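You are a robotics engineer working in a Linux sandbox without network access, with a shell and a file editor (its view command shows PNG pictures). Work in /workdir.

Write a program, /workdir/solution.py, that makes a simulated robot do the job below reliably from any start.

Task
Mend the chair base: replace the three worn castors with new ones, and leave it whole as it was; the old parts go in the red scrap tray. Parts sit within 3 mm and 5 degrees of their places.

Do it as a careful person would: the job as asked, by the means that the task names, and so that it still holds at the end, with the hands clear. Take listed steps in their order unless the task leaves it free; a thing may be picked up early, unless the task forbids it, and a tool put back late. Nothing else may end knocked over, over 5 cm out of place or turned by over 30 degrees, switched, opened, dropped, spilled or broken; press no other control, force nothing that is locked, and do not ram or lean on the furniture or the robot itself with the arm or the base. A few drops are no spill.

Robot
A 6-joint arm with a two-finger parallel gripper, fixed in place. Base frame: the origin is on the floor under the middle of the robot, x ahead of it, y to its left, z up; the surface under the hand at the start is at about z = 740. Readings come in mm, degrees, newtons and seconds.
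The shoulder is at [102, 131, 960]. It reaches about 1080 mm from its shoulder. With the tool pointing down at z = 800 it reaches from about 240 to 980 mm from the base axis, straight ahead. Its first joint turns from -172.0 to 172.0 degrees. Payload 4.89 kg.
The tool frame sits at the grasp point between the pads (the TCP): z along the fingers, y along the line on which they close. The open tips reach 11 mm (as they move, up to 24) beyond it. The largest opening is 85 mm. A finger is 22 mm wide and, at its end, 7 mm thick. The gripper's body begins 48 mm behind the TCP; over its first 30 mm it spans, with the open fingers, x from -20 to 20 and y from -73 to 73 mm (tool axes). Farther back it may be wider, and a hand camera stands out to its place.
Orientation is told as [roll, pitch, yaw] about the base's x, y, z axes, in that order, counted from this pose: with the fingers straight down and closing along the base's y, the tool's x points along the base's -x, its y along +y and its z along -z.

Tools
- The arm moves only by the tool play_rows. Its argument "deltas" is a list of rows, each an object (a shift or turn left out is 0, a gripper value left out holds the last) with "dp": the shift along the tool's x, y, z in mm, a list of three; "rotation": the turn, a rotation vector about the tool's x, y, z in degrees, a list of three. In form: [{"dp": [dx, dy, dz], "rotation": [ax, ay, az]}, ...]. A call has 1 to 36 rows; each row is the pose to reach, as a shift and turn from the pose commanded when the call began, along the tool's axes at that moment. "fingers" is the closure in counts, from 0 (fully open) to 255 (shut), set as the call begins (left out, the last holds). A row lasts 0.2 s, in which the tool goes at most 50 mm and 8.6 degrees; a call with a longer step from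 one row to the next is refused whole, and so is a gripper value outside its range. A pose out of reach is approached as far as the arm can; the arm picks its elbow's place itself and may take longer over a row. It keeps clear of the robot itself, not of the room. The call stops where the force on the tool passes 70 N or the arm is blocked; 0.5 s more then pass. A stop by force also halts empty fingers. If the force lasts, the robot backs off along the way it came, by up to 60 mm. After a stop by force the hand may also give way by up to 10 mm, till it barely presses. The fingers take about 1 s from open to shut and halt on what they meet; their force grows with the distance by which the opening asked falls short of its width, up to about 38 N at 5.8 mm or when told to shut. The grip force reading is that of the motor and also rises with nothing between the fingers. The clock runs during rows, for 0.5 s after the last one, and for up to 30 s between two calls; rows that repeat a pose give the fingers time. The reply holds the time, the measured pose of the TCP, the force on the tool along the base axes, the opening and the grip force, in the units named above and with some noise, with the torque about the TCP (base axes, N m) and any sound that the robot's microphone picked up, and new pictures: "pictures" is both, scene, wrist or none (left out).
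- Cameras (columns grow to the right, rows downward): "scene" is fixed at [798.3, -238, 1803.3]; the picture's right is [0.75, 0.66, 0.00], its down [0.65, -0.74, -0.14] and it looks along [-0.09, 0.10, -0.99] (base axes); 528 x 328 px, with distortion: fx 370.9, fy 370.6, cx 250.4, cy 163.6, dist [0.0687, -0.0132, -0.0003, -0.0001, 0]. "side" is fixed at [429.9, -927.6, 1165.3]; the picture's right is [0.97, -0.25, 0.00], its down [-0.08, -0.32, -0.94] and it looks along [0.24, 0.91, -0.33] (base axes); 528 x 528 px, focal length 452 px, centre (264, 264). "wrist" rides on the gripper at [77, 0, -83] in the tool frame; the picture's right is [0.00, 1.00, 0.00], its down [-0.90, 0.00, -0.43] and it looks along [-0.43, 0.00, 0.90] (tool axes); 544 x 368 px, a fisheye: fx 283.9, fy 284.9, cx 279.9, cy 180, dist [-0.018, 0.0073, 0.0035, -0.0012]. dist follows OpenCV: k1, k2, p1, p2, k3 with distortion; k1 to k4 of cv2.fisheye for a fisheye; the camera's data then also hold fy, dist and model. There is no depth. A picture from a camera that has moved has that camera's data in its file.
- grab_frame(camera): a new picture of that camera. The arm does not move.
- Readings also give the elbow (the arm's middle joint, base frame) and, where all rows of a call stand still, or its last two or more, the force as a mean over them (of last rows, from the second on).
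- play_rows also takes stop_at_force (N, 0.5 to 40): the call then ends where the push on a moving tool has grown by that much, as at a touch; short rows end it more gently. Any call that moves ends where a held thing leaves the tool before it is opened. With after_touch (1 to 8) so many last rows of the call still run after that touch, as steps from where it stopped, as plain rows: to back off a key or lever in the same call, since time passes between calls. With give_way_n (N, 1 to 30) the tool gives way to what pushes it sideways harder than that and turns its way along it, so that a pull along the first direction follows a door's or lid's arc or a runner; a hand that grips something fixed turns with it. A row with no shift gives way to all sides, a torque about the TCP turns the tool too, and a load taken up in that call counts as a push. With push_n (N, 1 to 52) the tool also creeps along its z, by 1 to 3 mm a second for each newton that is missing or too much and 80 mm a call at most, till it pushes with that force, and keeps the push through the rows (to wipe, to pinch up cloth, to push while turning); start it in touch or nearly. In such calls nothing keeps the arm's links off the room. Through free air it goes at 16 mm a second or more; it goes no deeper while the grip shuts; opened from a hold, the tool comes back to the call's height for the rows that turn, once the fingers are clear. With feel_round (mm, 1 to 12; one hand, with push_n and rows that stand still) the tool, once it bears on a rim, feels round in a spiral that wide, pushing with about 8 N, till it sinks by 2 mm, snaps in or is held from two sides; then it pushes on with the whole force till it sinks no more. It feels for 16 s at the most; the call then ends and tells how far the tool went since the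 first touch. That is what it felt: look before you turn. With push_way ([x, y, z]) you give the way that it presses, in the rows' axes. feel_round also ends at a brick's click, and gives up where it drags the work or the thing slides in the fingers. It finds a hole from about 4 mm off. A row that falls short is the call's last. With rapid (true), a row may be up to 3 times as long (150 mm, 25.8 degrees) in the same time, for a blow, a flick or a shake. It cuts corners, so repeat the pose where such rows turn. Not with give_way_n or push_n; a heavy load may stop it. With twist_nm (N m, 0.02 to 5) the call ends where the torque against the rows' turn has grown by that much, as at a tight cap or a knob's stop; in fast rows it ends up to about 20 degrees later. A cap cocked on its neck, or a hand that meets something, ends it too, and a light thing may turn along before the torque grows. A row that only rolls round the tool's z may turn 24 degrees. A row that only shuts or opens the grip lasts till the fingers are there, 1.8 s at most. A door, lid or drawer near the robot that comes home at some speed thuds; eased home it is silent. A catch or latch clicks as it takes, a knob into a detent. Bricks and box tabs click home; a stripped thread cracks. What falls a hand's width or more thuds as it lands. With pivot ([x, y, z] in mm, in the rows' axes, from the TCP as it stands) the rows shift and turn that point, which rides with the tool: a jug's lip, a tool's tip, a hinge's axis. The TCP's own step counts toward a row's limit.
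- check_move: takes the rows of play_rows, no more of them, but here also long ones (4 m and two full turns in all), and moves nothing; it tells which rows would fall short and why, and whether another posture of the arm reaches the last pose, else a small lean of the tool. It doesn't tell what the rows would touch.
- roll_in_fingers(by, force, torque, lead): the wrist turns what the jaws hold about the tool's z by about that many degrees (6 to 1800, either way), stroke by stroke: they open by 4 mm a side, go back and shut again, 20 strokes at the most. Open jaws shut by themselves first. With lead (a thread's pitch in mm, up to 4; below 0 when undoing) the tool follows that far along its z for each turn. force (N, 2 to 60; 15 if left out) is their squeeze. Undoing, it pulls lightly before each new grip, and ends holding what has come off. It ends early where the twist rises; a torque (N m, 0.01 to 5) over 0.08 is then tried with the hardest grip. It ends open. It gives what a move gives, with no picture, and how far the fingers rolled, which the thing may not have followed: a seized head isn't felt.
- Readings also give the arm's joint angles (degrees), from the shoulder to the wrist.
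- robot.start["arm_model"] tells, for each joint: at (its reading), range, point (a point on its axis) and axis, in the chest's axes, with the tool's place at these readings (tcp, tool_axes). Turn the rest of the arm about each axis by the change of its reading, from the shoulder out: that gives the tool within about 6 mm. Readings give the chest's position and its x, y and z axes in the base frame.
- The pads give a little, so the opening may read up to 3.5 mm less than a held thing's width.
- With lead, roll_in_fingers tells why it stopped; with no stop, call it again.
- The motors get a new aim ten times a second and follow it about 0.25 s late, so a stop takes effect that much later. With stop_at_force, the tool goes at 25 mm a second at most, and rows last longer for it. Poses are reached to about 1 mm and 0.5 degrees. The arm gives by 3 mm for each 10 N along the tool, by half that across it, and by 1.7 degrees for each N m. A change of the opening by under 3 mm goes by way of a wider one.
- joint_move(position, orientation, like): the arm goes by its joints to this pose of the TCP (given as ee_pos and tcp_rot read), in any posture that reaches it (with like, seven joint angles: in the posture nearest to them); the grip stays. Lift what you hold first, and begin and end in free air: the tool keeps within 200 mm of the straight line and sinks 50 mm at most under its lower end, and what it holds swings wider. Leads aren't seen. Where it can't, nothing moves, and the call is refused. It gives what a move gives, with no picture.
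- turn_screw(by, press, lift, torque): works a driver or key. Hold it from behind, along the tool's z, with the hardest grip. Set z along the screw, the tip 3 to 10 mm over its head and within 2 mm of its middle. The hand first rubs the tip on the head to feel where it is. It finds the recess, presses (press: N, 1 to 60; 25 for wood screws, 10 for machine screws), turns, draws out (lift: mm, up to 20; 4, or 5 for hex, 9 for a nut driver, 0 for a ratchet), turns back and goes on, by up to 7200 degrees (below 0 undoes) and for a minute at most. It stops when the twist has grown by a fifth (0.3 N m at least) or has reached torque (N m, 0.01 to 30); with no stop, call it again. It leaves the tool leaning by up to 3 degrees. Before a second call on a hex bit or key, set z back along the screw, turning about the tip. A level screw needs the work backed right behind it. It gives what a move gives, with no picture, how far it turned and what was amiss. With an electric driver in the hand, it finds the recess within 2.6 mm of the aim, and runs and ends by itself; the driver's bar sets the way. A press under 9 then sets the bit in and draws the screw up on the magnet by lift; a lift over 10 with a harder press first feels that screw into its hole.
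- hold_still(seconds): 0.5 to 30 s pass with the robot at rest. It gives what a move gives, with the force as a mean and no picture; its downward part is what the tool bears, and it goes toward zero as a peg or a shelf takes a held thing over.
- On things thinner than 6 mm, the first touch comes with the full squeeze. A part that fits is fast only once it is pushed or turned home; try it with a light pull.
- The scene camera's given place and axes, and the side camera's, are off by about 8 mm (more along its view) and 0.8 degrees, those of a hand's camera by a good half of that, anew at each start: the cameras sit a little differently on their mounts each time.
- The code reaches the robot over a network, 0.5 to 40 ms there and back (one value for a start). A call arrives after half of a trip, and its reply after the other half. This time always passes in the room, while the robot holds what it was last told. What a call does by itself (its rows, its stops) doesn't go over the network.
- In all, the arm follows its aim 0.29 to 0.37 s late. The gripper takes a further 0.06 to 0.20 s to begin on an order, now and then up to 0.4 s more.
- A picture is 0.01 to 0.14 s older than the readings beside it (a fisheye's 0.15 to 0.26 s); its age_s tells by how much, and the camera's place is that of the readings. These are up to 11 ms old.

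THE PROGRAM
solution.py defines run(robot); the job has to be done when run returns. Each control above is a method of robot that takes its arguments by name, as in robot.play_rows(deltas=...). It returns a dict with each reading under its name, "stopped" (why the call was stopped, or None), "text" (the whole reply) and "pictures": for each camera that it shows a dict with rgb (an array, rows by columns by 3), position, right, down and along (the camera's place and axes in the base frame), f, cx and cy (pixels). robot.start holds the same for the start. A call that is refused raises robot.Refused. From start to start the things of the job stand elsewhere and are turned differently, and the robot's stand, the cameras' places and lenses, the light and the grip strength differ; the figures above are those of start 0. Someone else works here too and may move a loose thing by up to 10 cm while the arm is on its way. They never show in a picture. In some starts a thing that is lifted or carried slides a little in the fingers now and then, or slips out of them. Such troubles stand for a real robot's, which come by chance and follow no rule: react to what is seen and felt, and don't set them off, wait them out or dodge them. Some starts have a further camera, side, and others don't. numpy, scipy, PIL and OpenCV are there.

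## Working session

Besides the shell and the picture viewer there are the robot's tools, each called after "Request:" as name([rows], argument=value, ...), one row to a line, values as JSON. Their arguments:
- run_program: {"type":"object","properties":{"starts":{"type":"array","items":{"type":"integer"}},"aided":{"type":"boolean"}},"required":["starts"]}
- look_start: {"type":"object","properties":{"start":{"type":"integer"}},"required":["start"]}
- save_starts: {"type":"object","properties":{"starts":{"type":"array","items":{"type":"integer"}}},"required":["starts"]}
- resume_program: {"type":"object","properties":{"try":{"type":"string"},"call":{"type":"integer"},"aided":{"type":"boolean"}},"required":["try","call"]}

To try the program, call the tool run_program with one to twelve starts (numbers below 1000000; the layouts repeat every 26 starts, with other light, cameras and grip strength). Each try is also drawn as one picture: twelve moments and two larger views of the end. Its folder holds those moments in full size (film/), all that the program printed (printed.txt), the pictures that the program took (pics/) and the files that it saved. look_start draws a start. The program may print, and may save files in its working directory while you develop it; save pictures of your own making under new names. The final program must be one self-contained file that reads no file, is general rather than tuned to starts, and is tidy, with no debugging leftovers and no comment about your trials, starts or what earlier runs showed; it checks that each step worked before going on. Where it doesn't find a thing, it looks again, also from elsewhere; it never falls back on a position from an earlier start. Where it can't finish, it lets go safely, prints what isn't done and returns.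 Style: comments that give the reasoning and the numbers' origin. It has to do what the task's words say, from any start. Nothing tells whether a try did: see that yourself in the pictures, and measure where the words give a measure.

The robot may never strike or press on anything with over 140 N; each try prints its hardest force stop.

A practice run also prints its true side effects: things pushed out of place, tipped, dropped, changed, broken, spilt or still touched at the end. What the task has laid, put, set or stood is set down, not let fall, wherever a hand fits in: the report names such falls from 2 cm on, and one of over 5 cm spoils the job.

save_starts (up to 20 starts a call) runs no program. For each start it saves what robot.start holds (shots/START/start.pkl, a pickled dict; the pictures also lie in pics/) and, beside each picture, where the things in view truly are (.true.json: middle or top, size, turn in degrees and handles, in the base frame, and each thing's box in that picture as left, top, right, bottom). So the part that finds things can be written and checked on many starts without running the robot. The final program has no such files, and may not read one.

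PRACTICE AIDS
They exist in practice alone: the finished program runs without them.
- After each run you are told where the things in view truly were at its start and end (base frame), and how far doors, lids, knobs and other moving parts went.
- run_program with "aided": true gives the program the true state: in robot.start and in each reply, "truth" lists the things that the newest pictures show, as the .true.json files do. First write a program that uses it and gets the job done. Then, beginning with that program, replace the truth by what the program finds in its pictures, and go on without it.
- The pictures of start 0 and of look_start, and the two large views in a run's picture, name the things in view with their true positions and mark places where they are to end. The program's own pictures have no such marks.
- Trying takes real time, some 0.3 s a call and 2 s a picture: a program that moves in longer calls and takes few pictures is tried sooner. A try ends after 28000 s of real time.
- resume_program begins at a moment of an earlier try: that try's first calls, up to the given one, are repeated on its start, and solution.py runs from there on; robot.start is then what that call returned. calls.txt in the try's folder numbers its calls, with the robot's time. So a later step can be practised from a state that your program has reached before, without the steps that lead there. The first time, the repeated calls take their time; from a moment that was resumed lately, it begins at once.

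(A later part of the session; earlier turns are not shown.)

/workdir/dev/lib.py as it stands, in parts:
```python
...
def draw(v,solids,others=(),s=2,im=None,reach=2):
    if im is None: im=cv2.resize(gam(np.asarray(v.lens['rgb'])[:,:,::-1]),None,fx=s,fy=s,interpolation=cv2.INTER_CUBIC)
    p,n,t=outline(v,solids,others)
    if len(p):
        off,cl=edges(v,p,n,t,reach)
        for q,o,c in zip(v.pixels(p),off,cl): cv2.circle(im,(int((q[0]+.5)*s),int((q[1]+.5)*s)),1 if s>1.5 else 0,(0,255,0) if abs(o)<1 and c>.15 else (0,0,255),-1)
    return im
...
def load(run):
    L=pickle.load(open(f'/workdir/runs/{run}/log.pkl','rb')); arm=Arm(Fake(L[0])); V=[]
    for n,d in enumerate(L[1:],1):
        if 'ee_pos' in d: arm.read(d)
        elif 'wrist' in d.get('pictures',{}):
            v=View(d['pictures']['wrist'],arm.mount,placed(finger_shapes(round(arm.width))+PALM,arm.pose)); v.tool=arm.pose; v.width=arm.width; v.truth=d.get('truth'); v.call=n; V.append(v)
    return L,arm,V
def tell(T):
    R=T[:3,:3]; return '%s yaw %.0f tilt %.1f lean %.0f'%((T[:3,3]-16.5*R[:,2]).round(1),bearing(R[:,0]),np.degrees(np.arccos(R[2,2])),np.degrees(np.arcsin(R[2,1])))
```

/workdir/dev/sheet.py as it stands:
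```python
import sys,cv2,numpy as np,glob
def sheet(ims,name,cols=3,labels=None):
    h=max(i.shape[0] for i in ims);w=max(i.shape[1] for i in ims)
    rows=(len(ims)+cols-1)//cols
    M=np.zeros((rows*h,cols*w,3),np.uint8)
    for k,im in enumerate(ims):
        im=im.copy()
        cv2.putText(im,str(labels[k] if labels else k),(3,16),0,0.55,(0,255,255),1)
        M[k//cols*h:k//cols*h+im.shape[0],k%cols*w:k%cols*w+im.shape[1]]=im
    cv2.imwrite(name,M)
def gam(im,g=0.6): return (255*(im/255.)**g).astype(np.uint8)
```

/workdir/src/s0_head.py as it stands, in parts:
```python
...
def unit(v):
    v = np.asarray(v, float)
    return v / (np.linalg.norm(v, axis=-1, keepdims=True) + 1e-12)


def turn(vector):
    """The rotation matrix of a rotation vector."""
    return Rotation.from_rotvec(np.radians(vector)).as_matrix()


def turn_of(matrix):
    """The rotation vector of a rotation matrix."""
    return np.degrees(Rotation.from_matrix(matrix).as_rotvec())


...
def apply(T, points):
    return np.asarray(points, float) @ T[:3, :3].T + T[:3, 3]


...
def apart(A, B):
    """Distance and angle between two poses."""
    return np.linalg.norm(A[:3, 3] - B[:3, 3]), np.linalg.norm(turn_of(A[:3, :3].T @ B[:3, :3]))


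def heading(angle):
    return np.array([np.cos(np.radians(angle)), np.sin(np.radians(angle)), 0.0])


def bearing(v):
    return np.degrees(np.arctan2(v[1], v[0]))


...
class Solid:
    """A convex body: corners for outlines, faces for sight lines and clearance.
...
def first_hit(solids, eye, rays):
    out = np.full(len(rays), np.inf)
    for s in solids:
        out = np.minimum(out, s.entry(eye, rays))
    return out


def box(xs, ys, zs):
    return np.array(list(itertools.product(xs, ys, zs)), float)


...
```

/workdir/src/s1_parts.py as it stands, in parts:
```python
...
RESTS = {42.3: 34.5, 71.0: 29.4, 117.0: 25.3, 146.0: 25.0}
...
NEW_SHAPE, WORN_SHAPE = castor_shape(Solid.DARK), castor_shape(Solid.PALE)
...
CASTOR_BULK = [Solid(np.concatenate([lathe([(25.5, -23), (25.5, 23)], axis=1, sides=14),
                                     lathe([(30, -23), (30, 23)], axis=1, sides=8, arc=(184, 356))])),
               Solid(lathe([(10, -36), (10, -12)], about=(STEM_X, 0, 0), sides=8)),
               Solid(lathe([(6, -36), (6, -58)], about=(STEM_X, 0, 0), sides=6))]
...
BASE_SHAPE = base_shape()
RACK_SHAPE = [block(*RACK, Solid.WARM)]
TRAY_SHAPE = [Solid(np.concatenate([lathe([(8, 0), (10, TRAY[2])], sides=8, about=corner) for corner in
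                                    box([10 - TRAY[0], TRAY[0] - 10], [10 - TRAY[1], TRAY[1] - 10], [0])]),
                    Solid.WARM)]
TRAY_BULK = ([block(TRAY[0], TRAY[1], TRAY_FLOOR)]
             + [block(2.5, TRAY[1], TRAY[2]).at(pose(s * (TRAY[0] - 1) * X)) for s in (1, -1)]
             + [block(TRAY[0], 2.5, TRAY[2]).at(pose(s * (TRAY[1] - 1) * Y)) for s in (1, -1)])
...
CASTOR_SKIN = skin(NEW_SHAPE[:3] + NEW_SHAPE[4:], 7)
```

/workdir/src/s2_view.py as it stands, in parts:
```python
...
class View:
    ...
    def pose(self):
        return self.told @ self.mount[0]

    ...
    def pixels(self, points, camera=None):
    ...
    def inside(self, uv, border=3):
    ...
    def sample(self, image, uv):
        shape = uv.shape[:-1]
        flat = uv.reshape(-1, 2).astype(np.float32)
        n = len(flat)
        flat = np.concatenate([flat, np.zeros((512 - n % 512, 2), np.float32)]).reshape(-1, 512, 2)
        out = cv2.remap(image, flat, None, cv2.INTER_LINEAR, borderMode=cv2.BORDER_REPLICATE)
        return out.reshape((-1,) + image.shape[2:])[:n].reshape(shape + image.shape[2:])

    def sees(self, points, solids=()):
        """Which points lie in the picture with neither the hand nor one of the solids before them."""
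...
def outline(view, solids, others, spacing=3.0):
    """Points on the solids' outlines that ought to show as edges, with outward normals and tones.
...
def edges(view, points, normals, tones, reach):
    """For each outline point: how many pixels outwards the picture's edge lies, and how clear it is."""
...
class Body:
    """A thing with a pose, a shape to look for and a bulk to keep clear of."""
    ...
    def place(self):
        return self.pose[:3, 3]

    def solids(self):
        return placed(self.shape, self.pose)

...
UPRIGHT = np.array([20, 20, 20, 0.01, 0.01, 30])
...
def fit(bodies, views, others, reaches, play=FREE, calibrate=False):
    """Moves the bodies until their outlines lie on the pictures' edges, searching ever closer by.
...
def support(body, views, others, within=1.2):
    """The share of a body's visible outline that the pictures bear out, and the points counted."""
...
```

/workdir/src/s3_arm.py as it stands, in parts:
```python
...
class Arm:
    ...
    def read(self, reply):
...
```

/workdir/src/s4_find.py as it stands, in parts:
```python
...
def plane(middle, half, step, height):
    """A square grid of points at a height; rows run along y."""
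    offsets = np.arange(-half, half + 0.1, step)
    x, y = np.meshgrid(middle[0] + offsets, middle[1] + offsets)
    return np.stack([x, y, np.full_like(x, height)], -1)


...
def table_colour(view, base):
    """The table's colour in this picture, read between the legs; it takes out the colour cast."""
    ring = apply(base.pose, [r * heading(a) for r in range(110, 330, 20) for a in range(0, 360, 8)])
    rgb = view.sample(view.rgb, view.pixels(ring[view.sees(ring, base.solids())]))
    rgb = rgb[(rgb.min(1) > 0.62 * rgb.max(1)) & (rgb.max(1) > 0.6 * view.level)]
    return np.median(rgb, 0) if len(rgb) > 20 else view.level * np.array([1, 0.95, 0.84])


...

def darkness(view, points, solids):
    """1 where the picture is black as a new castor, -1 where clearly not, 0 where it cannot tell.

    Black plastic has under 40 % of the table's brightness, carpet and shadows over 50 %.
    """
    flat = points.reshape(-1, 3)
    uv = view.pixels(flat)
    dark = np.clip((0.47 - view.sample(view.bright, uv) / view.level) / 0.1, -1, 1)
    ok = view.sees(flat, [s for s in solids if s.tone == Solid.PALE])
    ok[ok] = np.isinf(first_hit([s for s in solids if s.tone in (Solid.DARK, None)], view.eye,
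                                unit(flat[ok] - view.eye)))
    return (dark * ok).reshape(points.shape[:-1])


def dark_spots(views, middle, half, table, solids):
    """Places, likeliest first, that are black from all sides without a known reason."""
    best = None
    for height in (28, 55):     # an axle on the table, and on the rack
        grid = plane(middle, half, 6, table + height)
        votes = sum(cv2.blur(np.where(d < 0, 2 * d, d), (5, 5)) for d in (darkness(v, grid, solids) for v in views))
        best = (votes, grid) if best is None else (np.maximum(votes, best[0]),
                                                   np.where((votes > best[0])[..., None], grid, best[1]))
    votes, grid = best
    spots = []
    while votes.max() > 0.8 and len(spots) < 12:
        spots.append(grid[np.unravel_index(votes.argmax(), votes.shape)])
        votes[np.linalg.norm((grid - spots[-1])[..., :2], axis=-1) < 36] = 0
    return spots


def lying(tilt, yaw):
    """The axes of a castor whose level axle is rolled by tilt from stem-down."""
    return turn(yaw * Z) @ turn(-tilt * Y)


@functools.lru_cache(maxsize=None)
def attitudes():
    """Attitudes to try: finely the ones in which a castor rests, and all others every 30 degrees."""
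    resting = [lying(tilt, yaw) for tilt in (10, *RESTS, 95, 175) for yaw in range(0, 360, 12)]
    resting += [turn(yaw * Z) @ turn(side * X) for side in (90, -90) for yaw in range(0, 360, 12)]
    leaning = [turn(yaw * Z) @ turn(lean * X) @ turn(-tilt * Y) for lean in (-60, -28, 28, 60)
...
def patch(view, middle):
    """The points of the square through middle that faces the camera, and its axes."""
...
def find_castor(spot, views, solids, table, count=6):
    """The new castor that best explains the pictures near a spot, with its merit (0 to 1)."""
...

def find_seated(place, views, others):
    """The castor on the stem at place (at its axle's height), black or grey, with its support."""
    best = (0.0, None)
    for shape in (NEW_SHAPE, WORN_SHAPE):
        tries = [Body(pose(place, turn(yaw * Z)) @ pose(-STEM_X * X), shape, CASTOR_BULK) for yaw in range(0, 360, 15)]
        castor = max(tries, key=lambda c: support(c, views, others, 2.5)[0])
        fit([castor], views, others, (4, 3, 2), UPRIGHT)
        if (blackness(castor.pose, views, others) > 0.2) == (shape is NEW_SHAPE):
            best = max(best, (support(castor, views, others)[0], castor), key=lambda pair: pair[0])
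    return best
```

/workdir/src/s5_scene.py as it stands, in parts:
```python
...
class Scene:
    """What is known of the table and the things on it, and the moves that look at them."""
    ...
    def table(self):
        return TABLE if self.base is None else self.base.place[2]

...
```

View /workdir/dev/a.png

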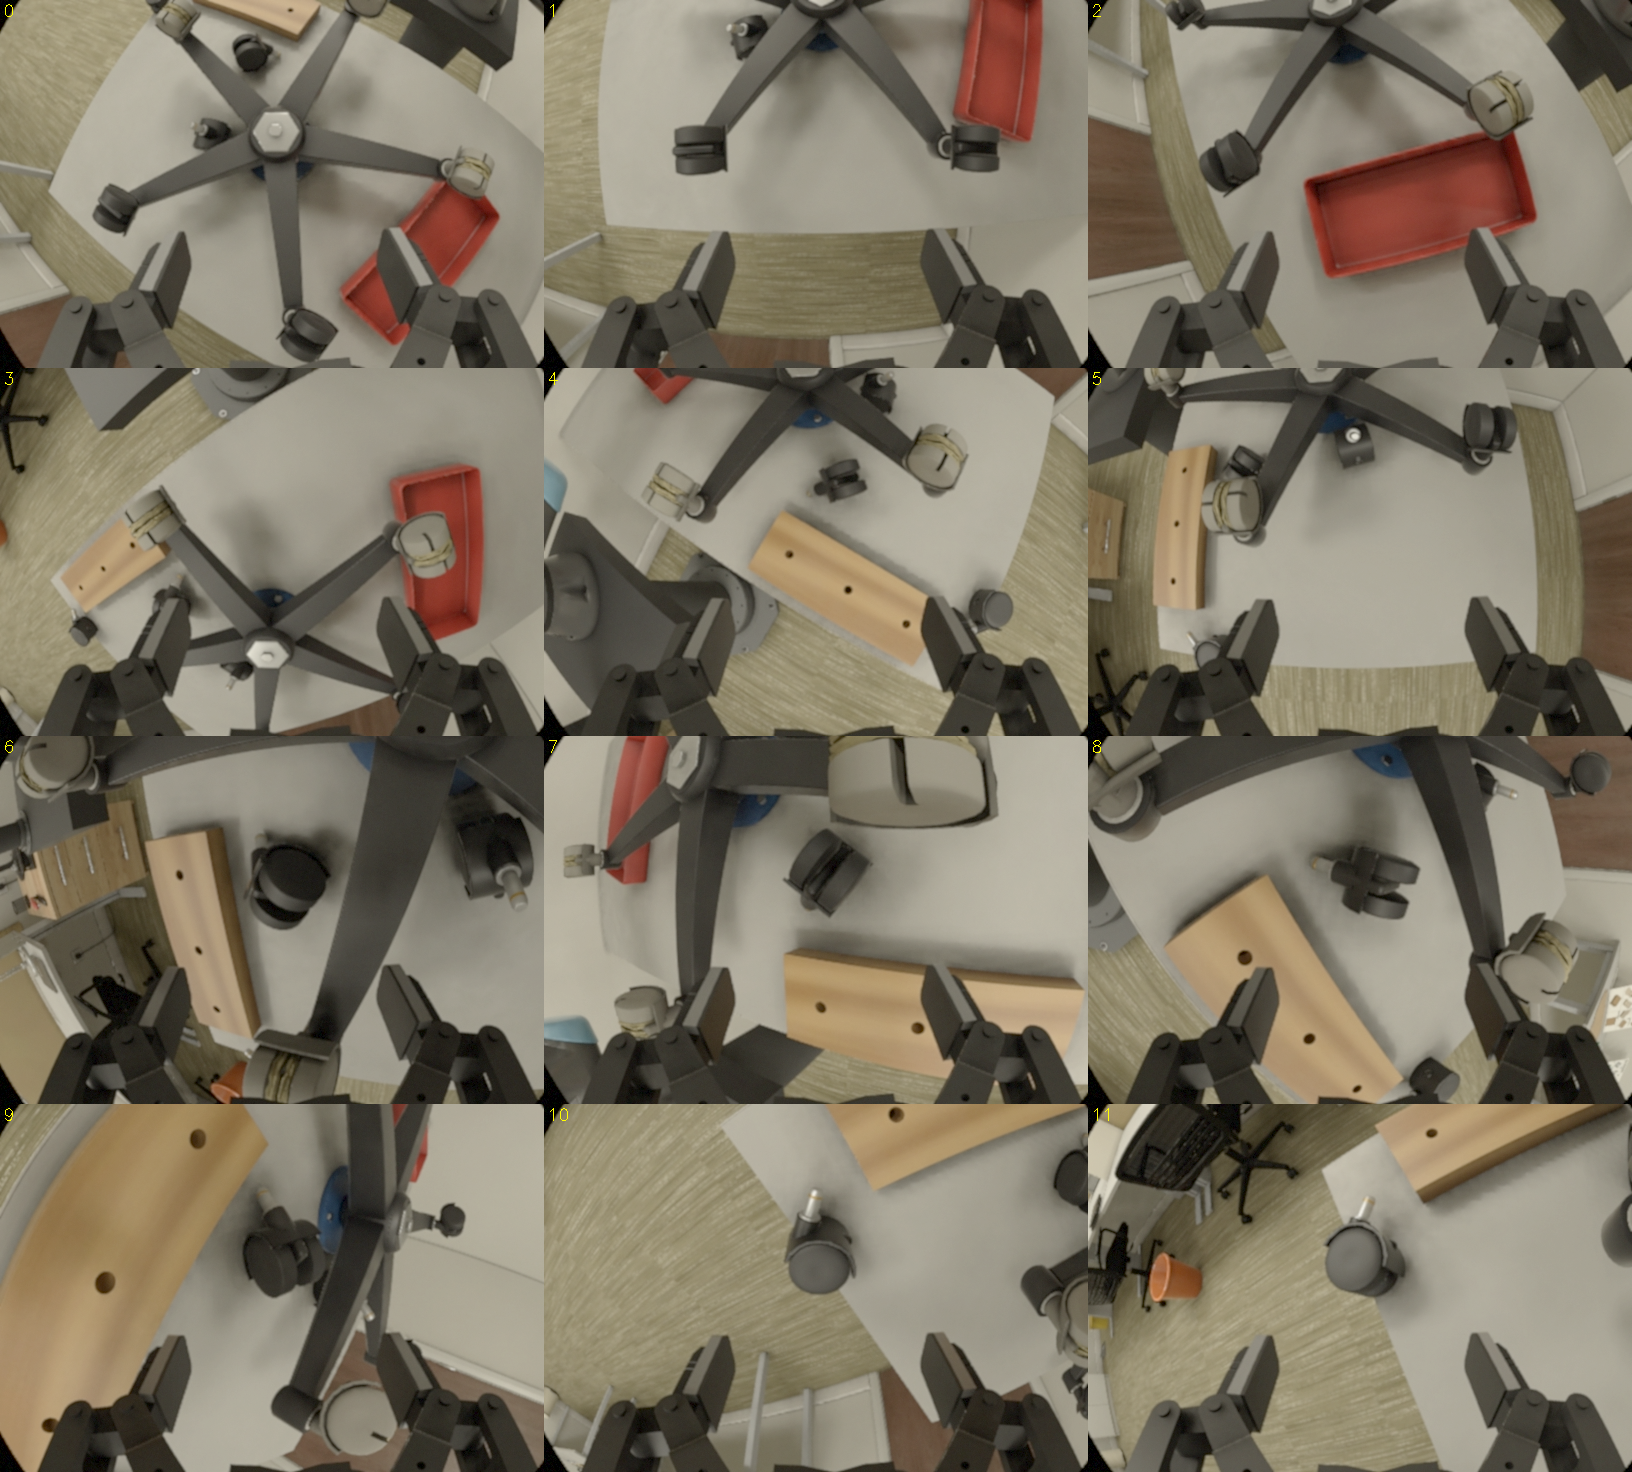

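```bash
cd /workdir && cat > dev/o2.py <<'E'
from lib import *
def truths(V):
    return {(t['name'],tuple(t['centre'])):t for v in V for t in v.truth if 'centre' in t}
def setup(run):
    L,arm,V=load(run); sc=Scene(arm); TT=truths(V)
    seated=[t for t in TT.values() if 'castor' in t['name'] and t['centre'][2]>840]
    loose=[t for t in TT.values() if t['name']=='castor' and t['centre'][2]<840]
    hub=np.mean([t['centre'] for t in seated],0)+18*heading(seated[0]['yaw']); hub[2]=740
    d=np.array(seated[0]['centre'])+18*heading(seated[0]['yaw'])-hub
    sc.base=Body(pose(hub,turn(bearing(d)*Z)),BASE_SHAPE)
    for t in seated: sc.castors.append(Body(pose(np.array(t['centre'])+16.5*Z,turn(t['yaw']*Z)),WORN_SHAPE if 'worn' in t['name'] else NEW_SHAPE,CASTOR_BULK))
    for t in TT.values():
        if t['name']=='red scrap tray': sc.tray=Body(pose((*t['centre'][:2],740),turn(t['yaw']*Z)),TRAY_SHAPE,TRAY_BULK)
        if t['name']=='castor rack': sc.rack=Body(pose((*t['centre'][:2],740),turn((t['yaw']+90)*Z)),RACK_SHAPE)
    return L,arm,V,sc,seated,loose
RUNS=['009_start%d'%k for k in (27,28,32,33,38,39,42)]
if __name__=='__main__':
  for run in RUNS:
    for sel in ('ov','ov+3','all'):
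        L,arm,V,sc,seated,loose=setup(run); t=time.time()
        true=[b.pose for b in [sc.base]+sc.castors]
        W={'ov':V[:6],'ov+3':V[:6]+V[-3:],'all':V}[sel]
        fit([sc.base],W,[],(6,4),UPRIGHT,True)
        fit([sc.base]+sc.castors,W,[],(4,3,2,2),UPRIGHT,True)
        print(run,sel,'mount',arm.mount[0][:3,3],turn_of(arm.mount[0][:3,:3]),'base',sc.base.place-true[0][:3,3],'%.2f'%turn_of(true[0][:3,:3].T@sc.base.pose[:3,:3])[2],'cast',np.mean([c.place-T[:3,3] for c,T in zip(sc.castors,true[1:])],0),np.array([turn_of(T[:3,:3].T@c.pose[:3,:3])[2] for c,T in zip(sc.castors,true[1:])]).round(1),'%.1fs'%(time.time()-t))
E
cd dev && python3 o2.py
```

```text
009_start27 ov mount [-2.87  0.11 -5.13] [-0.17  0.56  0.61] base [0.06 0.58 2.87] 0.01 cast [0.16 0.59 3.95] [ 0.5  0.1 -0.4 -0.6  0.1] 1.0s
009_start27 ov+3 mount [-2.76  0.16 -1.79] [-0.13  0.55  0.6 ] base [0.26 0.47 0.32] 0.02 cast [0.29 0.47 1.14] [ 0.3  0.3 -0.1 -0.4  0.1] 1.4s
009_start27 all mount [-2.6  -0.79 -1.6 ] [-0.25  0.51  0.61] base [0.12 0.52 0.04] -0.00 cast [0.09 0.33 1.12] [-0.2  0.2  0.  -0.1 -0.2] 3.4s
009_start28 ov mount [ 0.03 -0.32 -8.28] [-0.46 -0.48  0.48] base [0.12 0.27 1.6 ] 0.08 cast [0.16 0.2  2.82] [ 0.1  0.4  1.  -0.1 -0.1] 1.1s
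009_start28 ov+3 mount [-0.39 -0.41 -6.57] [-0.44 -0.42  0.47] base [0.21 0.27 0.37] 0.09 cast [0.17 0.18 1.48] [ 0.   0.3 -0.1 -0.1 -0. ] 1.6s
009_start28 all mount [-0.62 -0.56 -6.57] [-0.47 -0.4   0.47] base [0.12 0.44 0.47] 0.09 cast [0.12 0.34 1.33] [0.  0.1 0.  0.2 0. ] 3.5s
009_start32 ov mount [-0.88 -2.15  0.64] [ 0.1   0.06 -0.62] base [-0.02  0.27  0.59] 0.10 cast [0.09 0.22 1.72] [ 0.2  0.1  0.4 -0.4 -0.1] 1.1s
009_start32 ov+3 mount [-0.48 -2.46  1.03] [ 0.07  0.   -0.6 ] base [-0.01  0.35  0.33] 0.07 cast [0.12 0.25 1.32] [ 0.2  0.2  0.2 -0.4 -0.2] 1.5s
009_start32 all mount [-0.78 -2.36  1.15] [ 0.09  0.06 -0.55] base [0.07 0.27 0.13] 0.08 cast [0.04 0.25 1.07] [-0.1  0.2  0.1 -0.3 -0.1] 3.5s
009_start33 ov mount [-1.28  1.44 -1.36] [-0.13 -0.14 -0.08] base [0.25 0.32 0.93] -0.05 cast [0.33 0.19 1.99] [ 0.3  0.1  0.3 -0.  -0.2] 1.2s
009_start33 ov+3 mount [-1.8   1.57 -0.29] [-0.1  -0.03 -0.08] base [0.44 0.22 0.21] -0.04 cast [0.43 0.09 1.31] [ 0.2  0.2  0.3  0.  -0. ] 1.5s
009_start33 all mount [-1.51  1.51 -0.15] [-0.13 -0.1  -0.07] base [0.36 0.14 0.27] -0.10 cast [0.26 0.03 1.08] [ 0.2  0.2  0.2 -0.1  0. ] 3.9s
009_start38 ov mount [  4.2    4.68 -13.97] [-0.08 -0.42 -0.33] base [-0.5  0.8  3.6] 0.12 cast [-0.59  0.82  5.04] [0.1 0.4 0.  0.1 0.1] 1.1s
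009_start38 ov+3 mount [ 3.58  4.23 -9.21] [-0.03 -0.38 -0.3 ] base [-0.14  0.7   0.4 ] 0.08 cast [-0.3   0.58  1.2 ] [ 0.1  0.5  0.  -0.   0.1] 2.0s
009_start38 all mount [ 2.76  4.29 -9.04] [-0.03 -0.25 -0.26] base [-0.23  0.77  0.1 ] 0.06 cast [-0.26  0.69  1.12] [ 0.2  0.3 -0.   0.3  0.1] 3.4s
009_start39 ov mount [-3.2  -0.68  1.82] [-0.12 -0.05  0.2 ] base [0.2  0.26 2.35] 0.02 cast [-0.01  0.07  3.49] [ 0.4 -0.2  0.2 -0.6 -0.6] 1.1s
009_start39 ov+3 mount [-2.5  -0.44  4.4 ] [-0.05 -0.17  0.17] base [0.44 0.19 0.26] 0.04 cast [-0.01 -0.18  1.21] [ 0.4 -0.1  0.1 -0.5 -0.1] 1.6s
009_start39 all mount [-2.62 -1.4   3.97] [-0.19 -0.18  0.22] base [0.23 0.21 0.07] -0.00 cast [0.17 0.06 1.19] [ 0.   0.2  0.1 -0.3 -0.3] 3.4s
009_start42 ov mount [-1.87  6.05 -6.53] [-0.42  0.06  0.07] base [-0.49  0.16  1.93] 0.11 cast [-0.35  0.06  3.12] [ 0.5  0.3  0.3  0.  -0.5] 1.1s
009_start42 ov+3 mount [-2.    5.98 -4.39] [-0.39  0.07  0.09] base [-0.4   0.24  0.63] 0.10 cast [-0.31  0.01  1.47] [ 0.1  0.3 -0.1  0.2 -0.3] 1.6s
009_start42 all mount [-2.21  5.6  -3.99] [-0.43  0.1   0.14] base [-0.49  0.21  0.25] 0.05 cast [-0.28  0.13  1.15] [ 0.1  0.  -0.1  0.1 -0.3] 3.2s
```

```bash
cd /workdir && cat > dev/o3.py <<'E'
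from o2 import *
out={}
for run in RUNS:
    L,arm,V,sc,seated,loose=setup(run)
    fit([sc.base],V,[],(6,4),UPRIGHT,True); fit([sc.base]+sc.castors,V,[],(4,3,2,2),UPRIGHT,True)
    cs=[]
    for t in loose:
        c=np.array(t['centre'],float); W=[v for v in V[6:-3] if np.linalg.norm(np.cross(c+5*Z-v.eye,v.pose[:3,:3]@turn(8*X)@Z))<16]
        if t['tilt']==90: Rs=[turn(t['yaw']*Z)@turn(s*X) for s in (90,-90)]
        else: Rs=[lying(s*t['tilt'],t['yaw']+(180 if t['tilt']>90 else 0)) for s in (1,-1)]
        best=[]
        for R in Rs:
            b=Body(pose(c+16.5*R[:,2],R),NEW_SHAPE,CASTOR_BULK); T0=b.pose; fit([b],W,sc.solids(),(4,3,2,2)); best.append((support(b,W,sc.solids())[0],b,T0))
        k=int(np.argmax([x[0] for x in best])); s,b,T0=best[k]
        print(run,len(W),t['centre'],t['yaw'],t['tilt'],'k',k,'sup %.2f'%s,'d',(b.place-T0[:3,3]).round(1),'ang %.1f'%apart(b.pose,T0)[1],'axle h %.1f'%(b.place[2]-740))
        cs.append((T0,b.pose,[V.index(v) for v in W]))
    out[run]=(arm.mount[0],cs)
pickle.dump(out,open('gt.pkl','wb'))
E
cd dev && python3 o3.py
```

```text
009_start27 4 [437.0, -301.0, 762.0] 153.0 43 k 0 sup 0.29 d [ 0.8  0.5 -2.1] ang 4.4 axle h 32.0
009_start27 4 [387.0, -567.0, 763.0] -136.0 90 k 1 sup 0.81 d [-0.1 -0.2  0.6] ang 0.7 axle h 23.6
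009_start27 4 [600.0, -290.0, 778.0] 106.0 146 k 0 sup 0.78 d [0.1 1.  0.5] ang 0.7 axle h 24.9
009_start28 4 [653.0, -332.0, 762.0] 58.0 42 k 0 sup 0.77 d [-0.7  0.1  1.7] ang 1.0 axle h 36.0
009_start28 4 [764.0, -450.0, 762.0] -43.0 43 k 0 sup 0.41 d [ 0.3  0.9 -1.2] ang 5.7 axle h 32.9
009_start28 4 [752.0, -522.0, 778.0] 3.0 146 k 0 sup 0.79 d [0.  0.2 1.1] ang 0.5 axle h 25.4
009_start32 4 [765.0, -390.0, 778.0] -119.0 146 k 0 sup 0.83 d [-0.1  0.4  0.6] ang 0.1 axle h 24.9
009_start32 4 [426.0, -197.0, 784.0] 179.0 18 k 0 sup 0.79 d [0.5 0.2 0.9] ang 0.6 axle h 60.6
009_start32 4 [471.0, -78.0, 763.0] 109.0 90 k 0 sup 0.75 d [0.3 0.8 0.3] ang 0.8 axle h 23.3
009_start33 4 [346.0, 292.0, 778.0] 174.0 146 k 0 sup 0.83 d [ 0.2 -0.2  0.8] ang 0.7 axle h 25.2
009_start33 4 [773.0, 199.0, 773.0] -31.0 117 k 0 sup 0.74 d [ 0.6  0.2 -0.1] ang 0.1 axle h 25.4
009_start33 4 [428.0, 387.0, 762.0] 162.0 43 k 0 sup 0.32 d [-0.9 -1.3  2.6] ang 10.8 axle h 36.6
009_start38 4 [434.0, -288.0, 763.0] 171.0 90 k 1 sup 0.84 d [-1.   0.   0.4] ang 0.5 axle h 23.4
009_start38 4 [736.0, -289.0, 762.0] 3.0 42 k 0 sup 0.82 d [-0.9  0.8  0.6] ang 0.5 axle h 34.8
009_start38 4 [524.0, -332.0, 781.0] -161.0 8 k 1 sup 0.86 d [4.3 1.6 0.5] ang 15.5 axle h 57.8
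009_start39 4 [826.0, -183.0, 762.0] 135.0 43 k 0 sup 0.27 d [-0.4  0.1 -1.1] ang 7.1 axle h 33.0
009_start39 4 [587.0, -229.0, 778.0] -4.0 146 k 0 sup 0.75 d [-0.  -0.3  1. ] ang 1.0 axle h 25.3
009_start39 4 [455.0, -457.0, 784.0] -129.0 17 k 0 sup 0.80 d [-0.3  0.6  0.3] ang 2.3 axle h 60.1
009_start42 4 [601.0, -441.0, 762.0] 164.0 42 k 0 sup 0.87 d [-0.3 -0.4  1. ] ang 0.4 axle h 35.3
009_start42 4 [631.0, -245.0, 773.0] 82.0 117 k 0 sup 0.75 d [0.2 0.5 0. ] ang 0.6 axle h 25.6
009_start42 4 [409.0, -335.0, 781.0] 2.0 8 k 0 sup 0.84 d [-0.5 -0.1  0.8] ang 0.6 axle h 58.2
```

```bash
cd /workdir && cat > dev/o4.py <<'E'
from o2 import *
G=pickle.load(open('gt.pkl','rb')); ims=[]
for run in RUNS:
    L,arm,V,sc,seated,loose=setup(run); arm.mount[0]=G[run][0]
    for n,t in enumerate(loose):
        T0,T1,idx=G[run][1][n]; W=[V[i] for i in idx]; t0=time.time()
        m,b=find_castor(np.array(t['centre'])+8*Z,W,sc.solids(),740)
        print(run,t['centre'],t['yaw'],t['tilt'],'merit %.2f'%m,tell(b.pose),'h %.1f'%(b.place[2]-740),'vs %.1f %.1f'%apart(b.pose,T1),'low %.1f'%(apply(b.pose,CASTOR_SKIN)[:,2].min()-740),'%.1fs'%(time.time()-t0))
        if t['tilt']==43:
            G[run][1][n]=(T0,b.pose,idx)
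            for v in W:
                u=v.pixels(b.place).astype(int); im=draw(v,b.solids(),sc.solids(),s=2); ims.append(im[max(0,2*u[1]-150):2*u[1]+150,2*u[0]-150:2*u[0]+150])
pickle.dump(G,open('gt.pkl','wb'))
sheet(ims,'a.png',4)
E
cd dev && python3 o4.py
```

```text
009_start27 [437.0, -301.0, 762.0] 153.0 43 merit 0.06 [ 444.4 -314.1  757.7] yaw 177 tilt 62.2 lean 59 h 25.4 vs 9.9 91.6 low -9.2 1.5s
009_start27 [387.0, -567.0, 763.0] -136.0 90 merit 0.65 [ 387.  -567.   763.7] yaw -137 tilt 90.2 lean -90 h 23.6 vs 0.0 0.1 low 0.3 1.2s
009_start27 [600.0, -290.0, 778.0] 106.0 146 merit 0.39 [ 594.8 -270.4  764.9] yaw 105 tilt 64.9 lean -0 h 31.9 vs 8.5 179.4 low 2.5 1.4s
009_start28 [653.0, -332.0, 762.0] 58.0 42 merit 0.34 [ 643.4 -341.7  777.8] yaw 50 tilt 147.4 lean 0 h 23.9 vs 13.9 175.2 low -0.9 1.4s
009_start28 [764.0, -450.0, 762.0] -43.0 43 merit 0.33 [ 762.8 -457.4  778.7] yaw -176 tilt 118.5 lean 24 h 30.8 vs 7.3 78.5 low -0.1 1.3s
009_start28 [752.0, -522.0, 778.0] 3.0 146 merit 0.27 [ 756.1 -511.6  758.8] yaw 82 tilt 46.9 lean 9 h 30.1 vs 6.0 121.2 low -2.4 1.3s
009_start32 [765.0, -390.0, 778.0] -119.0 146 merit 0.24 [ 757.7 -402.2  758.8] yaw -118 tilt 36.6 lean -1 h 32.1 vs 8.5 178.9 low -5.4 1.3s
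009_start32 [426.0, -197.0, 784.0] 179.0 18 merit 0.73 [ 426.7 -196.8  784.9] yaw 179 tilt 17.5 lean 0 h 60.6 vs 0.0 0.0 low 11.0 1.3s
009_start32 [471.0, -78.0, 763.0] 109.0 90 merit 0.16 [482.6 -61.3 760.8] yaw 4 tilt 68.2 lean 65 h 26.9 vs 6.1 105.1 low -6.2 1.4s
009_start33 [346.0, 292.0, 778.0] 174.0 146 merit 0.39 [346.5 291.4 760.5] yaw -6 tilt 38.7 lean -1 h 33.4 vs 8.3 106.9 low -2.4 1.3s
009_start33 [773.0, 199.0, 773.0] -31.0 117 merit 0.45 [790.5 188.8 760. ] yaw -31 tilt 40.5 lean -0 h 32.6 vs 9.1 179.1 low -1.8 1.5s
009_start33 [428.0, 387.0, 762.0] 162.0 43 merit 0.31 [422.8 378.2 767. ] yaw 98 tilt 90.3 lean 81 h 26.9 vs 10.0 89.9 low -0.3 1.5s
009_start38 [434.0, -288.0, 763.0] 171.0 90 merit 0.69 [ 433.2 -288.   763.4] yaw 170 tilt 90.2 lean -90 h 23.3 vs 0.0 0.1 low 0.1 1.9s
009_start38 [736.0, -289.0, 762.0] 3.0 42 merit 0.75 [ 735.1 -288.1  762.6] yaw 4 tilt 42.0 lean -0 h 34.8 vs 0.0 0.0 low 1.7 1.8s
009_start38 [524.0, -332.0, 781.0] -161.0 8 merit 0.76 [ 524.1 -331.9  781.4] yaw -161 tilt 7.7 lean 0 h 57.8 vs 0.0 0.2 low 4.0 1.8s
009_start39 [826.0, -183.0, 762.0] 135.0 43 merit 0.27 [ 819.5 -187.7  778.8] yaw 100 tilt 134.9 lean 26 h 27.2 vs 7.6 147.7 low -3.8 1.6s
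009_start39 [587.0, -229.0, 778.0] -4.0 146 merit 0.35 [ 603.1 -229.1  757.8] yaw -8 tilt 41.3 lean 3 h 30.2 vs 6.4 177.3 low -3.5 1.5s
009_start39 [455.0, -457.0, 784.0] -129.0 17 merit 0.72 [ 455.2 -456.7  784.3] yaw -129 tilt 16.7 lean 2 h 60.1 vs 0.0 0.1 low 10.1 1.2s
009_start42 [601.0, -441.0, 762.0] 164.0 42 merit 0.77 [ 600.6 -441.4  763.1] yaw 164 tilt 42.3 lean 0 h 35.3 vs 0.0 0.1 low 2.4 1.3s
009_start42 [631.0, -245.0, 773.0] 82.0 117 merit 0.33 [ 633.6 -224.3  758.4] yaw 82 tilt 39.3 lean -2 h 31.2 vs 7.5 178.5 low -4.2 1.4s
009_start42 [409.0, -335.0, 781.0] 2.0 8 merit 0.76 [ 408.5 -335.2  781.8] yaw 3 tilt 7.8 lean -0 h 58.2 vs 0.0 0.1 low 4.4 1.2s
```

View /workdir/dev/a.png

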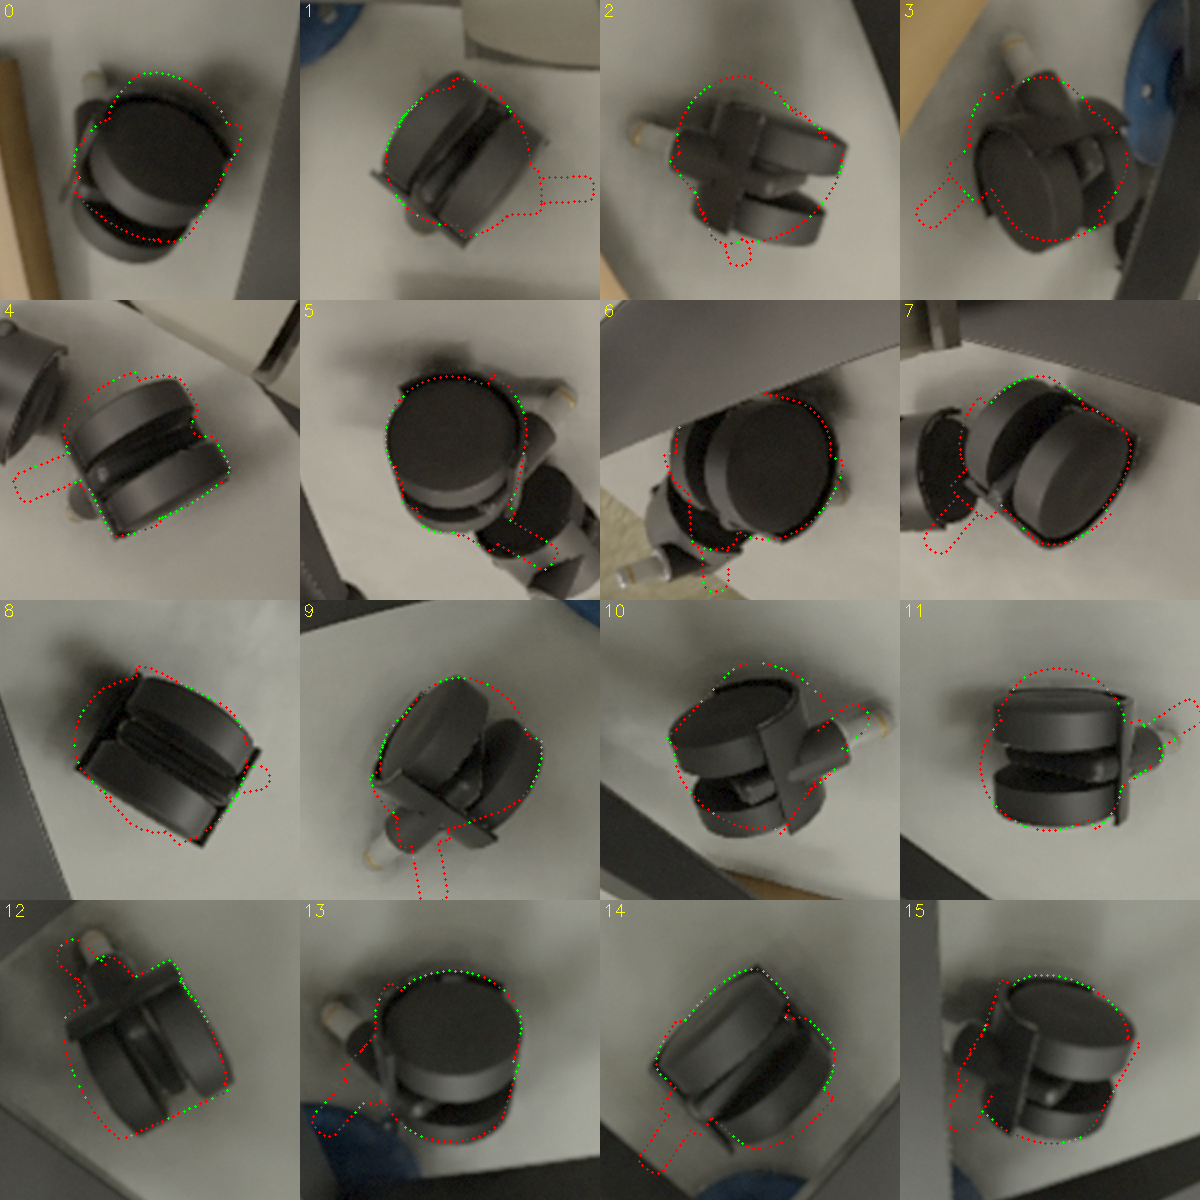

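```bash
cd /workdir && cat > dev/o5.py <<'E'
from o2 import *
G=pickle.load(open('gt.pkl','rb')); P={'in':[],'out':[]}
import itertools
for run in RUNS:
    L,arm,V,sc,seated,loose=setup(run); arm.mount[0]=G[run][0]
    bodies=[]
    for n,t in enumerate(loose):
        T0,T1,idx=G[run][1][n]; W=[V[i] for i in idx]
        if t['tilt']==43:
            best=[]
            for a in (-30,-20,-10,10,20,30):
                R=lying(42.5,t['yaw']); R=R@turn(a*X); b=Body(pose(np.array(t['centre'])+16.5*R[:,2],R),NEW_SHAPE); fit([b],W,sc.solids(),(6,4,3,2,2)); best.append((support(b,W,sc.solids())[0],b))
            s,b=max(best,key=lambda x:x[0]); print(run,t['centre'],t['yaw'],round(s,2),tell(b.pose),b.place[2]-740,b.pose[2,:3],apply(b.pose,CASTOR_SKIN)[:,2].min()-740); T1=b.pose
            G[run][1][n]=(T0,T1,idx)
        bodies.append(Body(T1,NEW_SHAPE))
    for b in bodies:
        oth=sc.solids()+[s for o in bodies if o is not b for s in o.solids()]
        for v in V:
            if not v.sees(b.place[None])[0]: continue
            pts,axes=patch(v,b.place); pts=pts.reshape(-1,3); rays=unit(pts-v.eye)
            m=np.isfinite(first_hit(b.solids()[:5],v.eye,rays)).reshape(64,64).astype(np.uint8)
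            free=(np.isinf(first_hit([s for s in oth if s.tone!=Solid.WARM]+v.hand,v.eye,rays))&v.inside(v.pixels(pts))).reshape(64,64).astype(np.uint8)
            free=cv2.erode(free,np.ones((5,5)))>0
            rgb=v.sample(v.rgb,v.pixels(pts)).reshape(64,64,3)/table_colour(v,sc.base)
            P['in'].append(rgb[free&(cv2.erode(m,np.ones((3,3)))>0)]); P['out'].append(rgb[free&(cv2.dilate(m,np.ones((3,3)))==0)&(cv2.dilate(m,np.ones((15,15)))>0)])
pickle.dump(G,open('gt.pkl','wb'))
ims=[]
for k in P:
    p=np.concatenate(P[k]); b=p.max(1); c=np.log((p[:,2]+.01)/(p[:,0]+.01))
    print(k,np.percentile(b,[.2,1,5,25,50,75,95,99,99.8]))
    H=np.histogram2d(c,b,bins=(100,120),range=((-.5,.5),(0,1.2)))[0]; ims.append(np.log1p(H)/np.log1p(H.max()))
im=np.stack([0*ims[0],ims[1],ims[0]],-1); im=cv2.resize((im*255).astype(np.uint8),None,fx=6,fy=6,interpolation=0)
for x in range(0,120,10): im[:,x*6]=128
for x in range(0,100,10): im[x*6]=128
cv2.imwrite('a.png',im)
E
cd dev && python3 o5.py
```

```text
009_start27 [437.0, -301.0, 762.0] 153.0 0.78 [ 437.1 -300.6  763. ] yaw 153 tilt 43.1 lean -16 35.0622419698492 [ 0.63 -0.28  0.73] 0.5388313701180323
009_start28 [764.0, -450.0, 762.0] -43.0 0.72 [ 763.7 -449.8  763.2] yaw -43 tilt 43.2 lean 16 35.23245167054699 [0.63 0.28 0.73] 0.6724029199689312
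009_start33 [428.0, 387.0, 762.0] 162.0 0.87 [428.3 386.7 763.2] yaw 162 tilt 43.6 lean -16 35.101116864271035 [ 0.63 -0.28  0.72] 0.5559097330486793
009_start39 [826.0, -183.0, 762.0] 135.0 0.77 [ 825.9 -183.5  762.7] yaw 134 tilt 43.2 lean -16 34.755460155596666 [ 0.63 -0.27  0.73] 0.28112546790259785
in [0.01 0.03 0.05 0.12 0.19 0.3  0.55 0.84 1.2 ]
out [0.05 0.14 0.32 0.67 0.89 1.07 1.27 1.39 1.5 ]
```

View /workdir/dev/a.png

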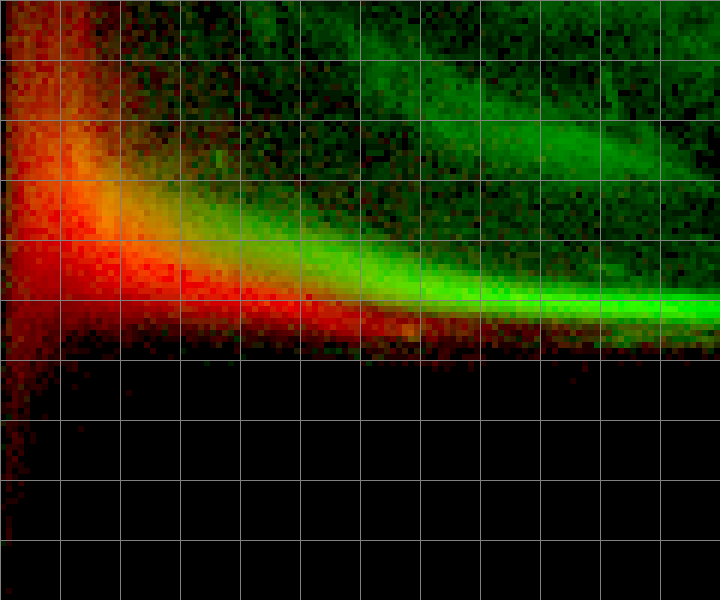

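```bash
cd /workdir && python3 - <<'E'
import re
s=open('src/s4_find.py').read()
a=s.index('def darkness('); b=s.index('def find_seated(')
new='''def darkness(view, points, solids):
    """1 where the picture is black as a new castor, -1 where clearly not, 0 where it cannot tell.

    Lit black plastic has up to 60 % of the table's brightness, as a shadow has, but it is bluer.
    """
    flat = points.reshape(-1, 3)
    rgb = view.sample(view.rgb, view.pixels(flat)) / view.white
    dark = np.clip((0.55 - rgb.max(1) - 6 * np.clip(rgb[:, 0] - rgb[:, 2], -0.02, 0.1)) / 0.15, -1, 1)
    ok = view.sees(flat, [s for s in solids if s.tone in (Solid.PALE, Solid.WARM)])
    ok[ok] = np.isinf(first_hit([s for s in solids if s.tone in (Solid.DARK, None)], view.eye,
                                unit(flat[ok] - view.eye)))
    return (dark * ok).reshape(points.shape[:-1]), ok.reshape(points.shape[:-1])


def dark_spots(views, middle, half, table, solids):
    """Places, likeliest first, that are black from all sides without a known reason."""
    grids = np.array([plane(middle, half, 6, table + height) for height in (28, 56)])     # on table and rack
    disc = cv2.getStructuringElement(cv2.MORPH_ELLIPSE, (9, 9)).astype(np.float32)
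    votes = np.zeros(grids.shape[:-1])
    for view in views:
        for k, dark in enumerate(darkness(view, grids, solids)[0]):
            share = cv2.filter2D(dark, -1, disc / disc.sum())
            votes[k] += np.minimum(share, 2 * share)
    spots = []
    while votes.max() > 0.6 and len(spots) < 10:
        spots.append(grids[np.unravel_index(votes.argmax(), votes.shape)])
        votes[np.linalg.norm((grids - spots[-1])[..., :2], axis=-1) < 42] = 0
    return spots


def lying(tilt, yaw, lean=0.0):
    """The axes of a castor rolled by tilt from stem-down; with no lean its axle is level."""
    return turn(yaw * Z) @ turn(lean * X) @ turn(-tilt * Y)


@functools.lru_cache(maxsize=None)
def attitudes():
    """Attitudes to try, finely those in which a castor rests, and its origin's height in each."""
    rests = [(tilt, 0) for tilt in (12, *RESTS, 95, 175)] + [(40, 16), (40, -16), (0, 90), (0, -90)]
    turns = [lying(tilt, yaw, lean) for tilt, lean in rests for yaw in range(0, 360, 10)]
    turns += [lying(tilt, yaw, lean) for lean in (-60, -30, 0, 30, 60)
              for yaw in range(0, 360, 30) for tilt in range(0, 360, 30)]
    turns = np.array(turns)
    return turns, 1 - (CASTOR_SKIN @ turns[:, 2].T).min(0)


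CELL, SHADOW, SLIDE = 2.0, 48, 18   # mm a cell; cells across a castor's shadow; cells it is slid each way


def patch(view, middle, size):
    """The points of a square of cells through middle that faces the camera, and its axes."""
    ahead = unit(middle - view.eye)
    first = unit(np.cross(ahead, X if abs(ahead[0]) < 0.8 else Y))
    axes = np.column_stack([first, np.cross(ahead, first), ahead])
    offsets = (np.arange(size) - size // 2) * CELL
    return middle + offsets[None, :, None] * axes[:, 0] + offsets[:, None, None] * axes[:, 1], axes


def shadows(view, middle, axes, turns):
    """The castor's black parts, at middle in each attitude, drawn on such a square."""
    masks = np.zeros((len(turns), SHADOW, SHADOW), np.uint8)
    far = np.linalg.norm(middle - view.eye)
    for solid in NEW_SHAPE[:5]:
        q = solid.corners @ (axes.T @ turns).transpose(0, 2, 1)
        # OpenCV fills half a cell beyond the corners that it is given.
        flat = q[..., :2] * far / (far + q[..., 2:]) / CELL
        flat -= 0.5 * unit(flat - flat.mean(1, keepdims=True))
        for mask, corners in zip(masks, (16 * (flat + SHADOW // 2)).astype(np.int32)):
            cv2.fillConvexPoly(mask, cv2.convexHull(corners), 255, cv2.LINE_AA, 4)
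    return masks.astype(np.float32) / 255


def blackness(T, views, solids):
    """How black the pictures are where a new castor at T would be, from -1 (not at all) to 1."""
    gained = possible = 0
    for view in views:
        points, axes = patch(view, T[:3, 3], SHADOW)
        (dark, known), mask = darkness(view, points, solids), shadows(view, T[:3, 3], axes, T[None, :3, :3])[0]
        gained += (dark * mask).sum()
        possible += (known * mask).sum()
    return gained / max(possible, 150)


def evidence(view, points, solids):
    """A map whose sum over a shadow is high where that covers black and ends on sharp edges.

    The sum of a field's divergence over an area is its flow across the area's outline.
    """
    dark, known = darkness(view, points, solids)
    bright = view.sample(view.bright, view.pixels(points)) / view.level
    slope = np.array(np.gradient(bright))
    slope *= cv2.erode(known.astype(np.uint8), np.ones((3, 3))) / np.hypot(np.hypot(*slope), 0.08)
    flow = np.gradient(slope[0], axis=0) + np.gradient(slope[1], axis=1)
    return (dark + FLOW * flow).astype(np.float32)

FLOW = 6


def guesses(spot, views, solids, table, count):
    """Castor poses near a spot that fit the pictures best; no two of them alike."""
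    turns, heights = attitudes()
    steps = np.arange(-22, 23, 2.0)
    # It lies on the table, or higher up where the rack or the tray bears it.
    moves = box(steps, steps, (0, 5, 11, 19, 28))
    rise = table + heights - spot[2]
    total = np.zeros((len(turns), len(moves)), np.float32)
    for view in views:
        points, axes = patch(view, spot, SHADOW + 2 * SLIDE)
        windows = np.lib.stride_tricks.sliding_window_view(evidence(view, points, solids), (SHADOW, SHADOW))
        scores = shadows(view, spot, axes, turns).reshape(len(turns), -1) @ windows.reshape(-1, SHADOW ** 2).T
        column, row = (np.clip(np.round((moves @ axes[:, k] + rise[:, None] * axes[2, k]) / CELL).astype(np.int32),
                               -SLIDE, SLIDE) + SLIDE for k in (0, 1))
        total += np.take_along_axis(scores, row * (2 * SLIDE + 1) + column, 1)
    found = []
    for k in np.argsort(-total.max(1)):
        T = pose(spot + moves[total[k].argmax()] + rise[k] * Z, turns[k])
        if all(apart(T, other)[1] > 30 for other in found):
            found.append(T)
            if len(found) == count:
                break
    return found


def find_castor(spot, views, solids, table, count=6):
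    """The new castor that best explains the pictures near a spot, with its merit (0 to 1)."""
    solids = [s for s in solids if any(
        np.linalg.norm(np.cross(s.middle - v.eye, unit(spot - v.eye))) < s.radius + 120 for v in views)]
    best = (0.0, None)
    for T in guesses(spot, views, solids, table, count):
        castor = Body(T, NEW_SHAPE, CASTOR_BULK)
        fit([castor], views, solids, (5, 4, 3, 2, 2))
        merit = support(castor, views, solids)[0] * np.clip(blackness(castor.pose, views, solids) / 0.6, 0, 1)
        # It cannot be sunk into the table.
        merit *= np.exp(min(apply(castor.pose, CASTOR_SKIN)[:, 2].min() - table + 3, 0) / 5)
        if merit > best[0]:
            best = (merit, castor)
    return best


'''
open('src/s4_find.py','w').write(s[:a]+new+s[b:])
E
cat > dev/o6.py <<'E'
from o2 import *
import lib
G=pickle.load(open('gt.pkl','rb')); rng=np.random.default_rng(0)
nv=int(sys.argv[1]); lib.FLOW=float(sys.argv[2]); ranks=[]
for run in RUNS:
    L,arm,V,sc,seated,loose=setup(run); arm.mount[0]=G[run][0]
    for v in V: v.white=table_colour(v,sc.base)
    for n,t in enumerate(loose):
        T0,T1,idx=G[run][1][n]; W=[V[i] for i in idx][:nv] if nv else [v for v in V[:6] if v.sees(T1[None,:3,3])[0]]; t0=time.time()
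        spot=T1[:3,3]+rng.uniform(-10,10,3)*(1,1,.5)
        g=guesses(spot,W,sc.solids(),740,8); e=[apart(T,T1) for T in g]; r=[k for k,x in enumerate(e) if x[1]<25 and x[0]<10]
        ranks.append(r[0] if r else -1)
print(sys.argv[1:],ranks,time.time()-t0)
E
cd dev && for f in 0 3 6 15; do python3 o6.py 3 $f & python3 o6.py 0 $f; wait; done
```

```text
['3', '0'] [0, 0, 6, 0, 5, -1, 3, 0, 5, 0, 0, 0, 0, 0, 0, 1, -1, 0, 0, 0, 0] 1.0174221992492676
['0', '0'] [0, -1, 0, 0, 2, -1, -1, -1, 0, 5, 1, 0, 4, 0, 1, 0, -1, 0, 0, 2, 3] 0.8936643600463867
['3', '3'] [0, 0, 0, 0, 0, 1, 0, 1, 0, 0, 0, 0, 0, 0, 0, 0, 4, 0, 0, 0, 0] 0.8527162075042725
['0', '3'] [0, -1, 0, 0, 0, 0, 3, 2, 0, 0, 0, 0, 1, 0, 0, 0, 1, 0, 0, 0, 0] 0.843451976776123
['3', '6'] [0, 0, 0, 0, 0, 0, 0, 1, 0, 0, 0, 0, 0, 0, 0, 0, 2, 0, 0, 0, 0] 0.931300163269043
['0', '6'] [0, -1, 0, 0, 0, 0, 2, 1, 0, 0, 0, 0, 0, 0, 0, 0, 0, 0, 0, 0, 0] 1.1450779438018799
['3', '15'] [0, 0, 0, 0, 0, 0, 0, 1, 0, 0, 0, 0, 0, 0, 0, 0, 0, 0, 0, 0, 0] 1.0795378684997559
['0', '15'] [0, 4, 0, 0, 0, 0, 2, 0, 0, 0, 0, 0, 0, 0, 0, 0, 0, 0, 0, 0, 0] 0.8893477916717529
```

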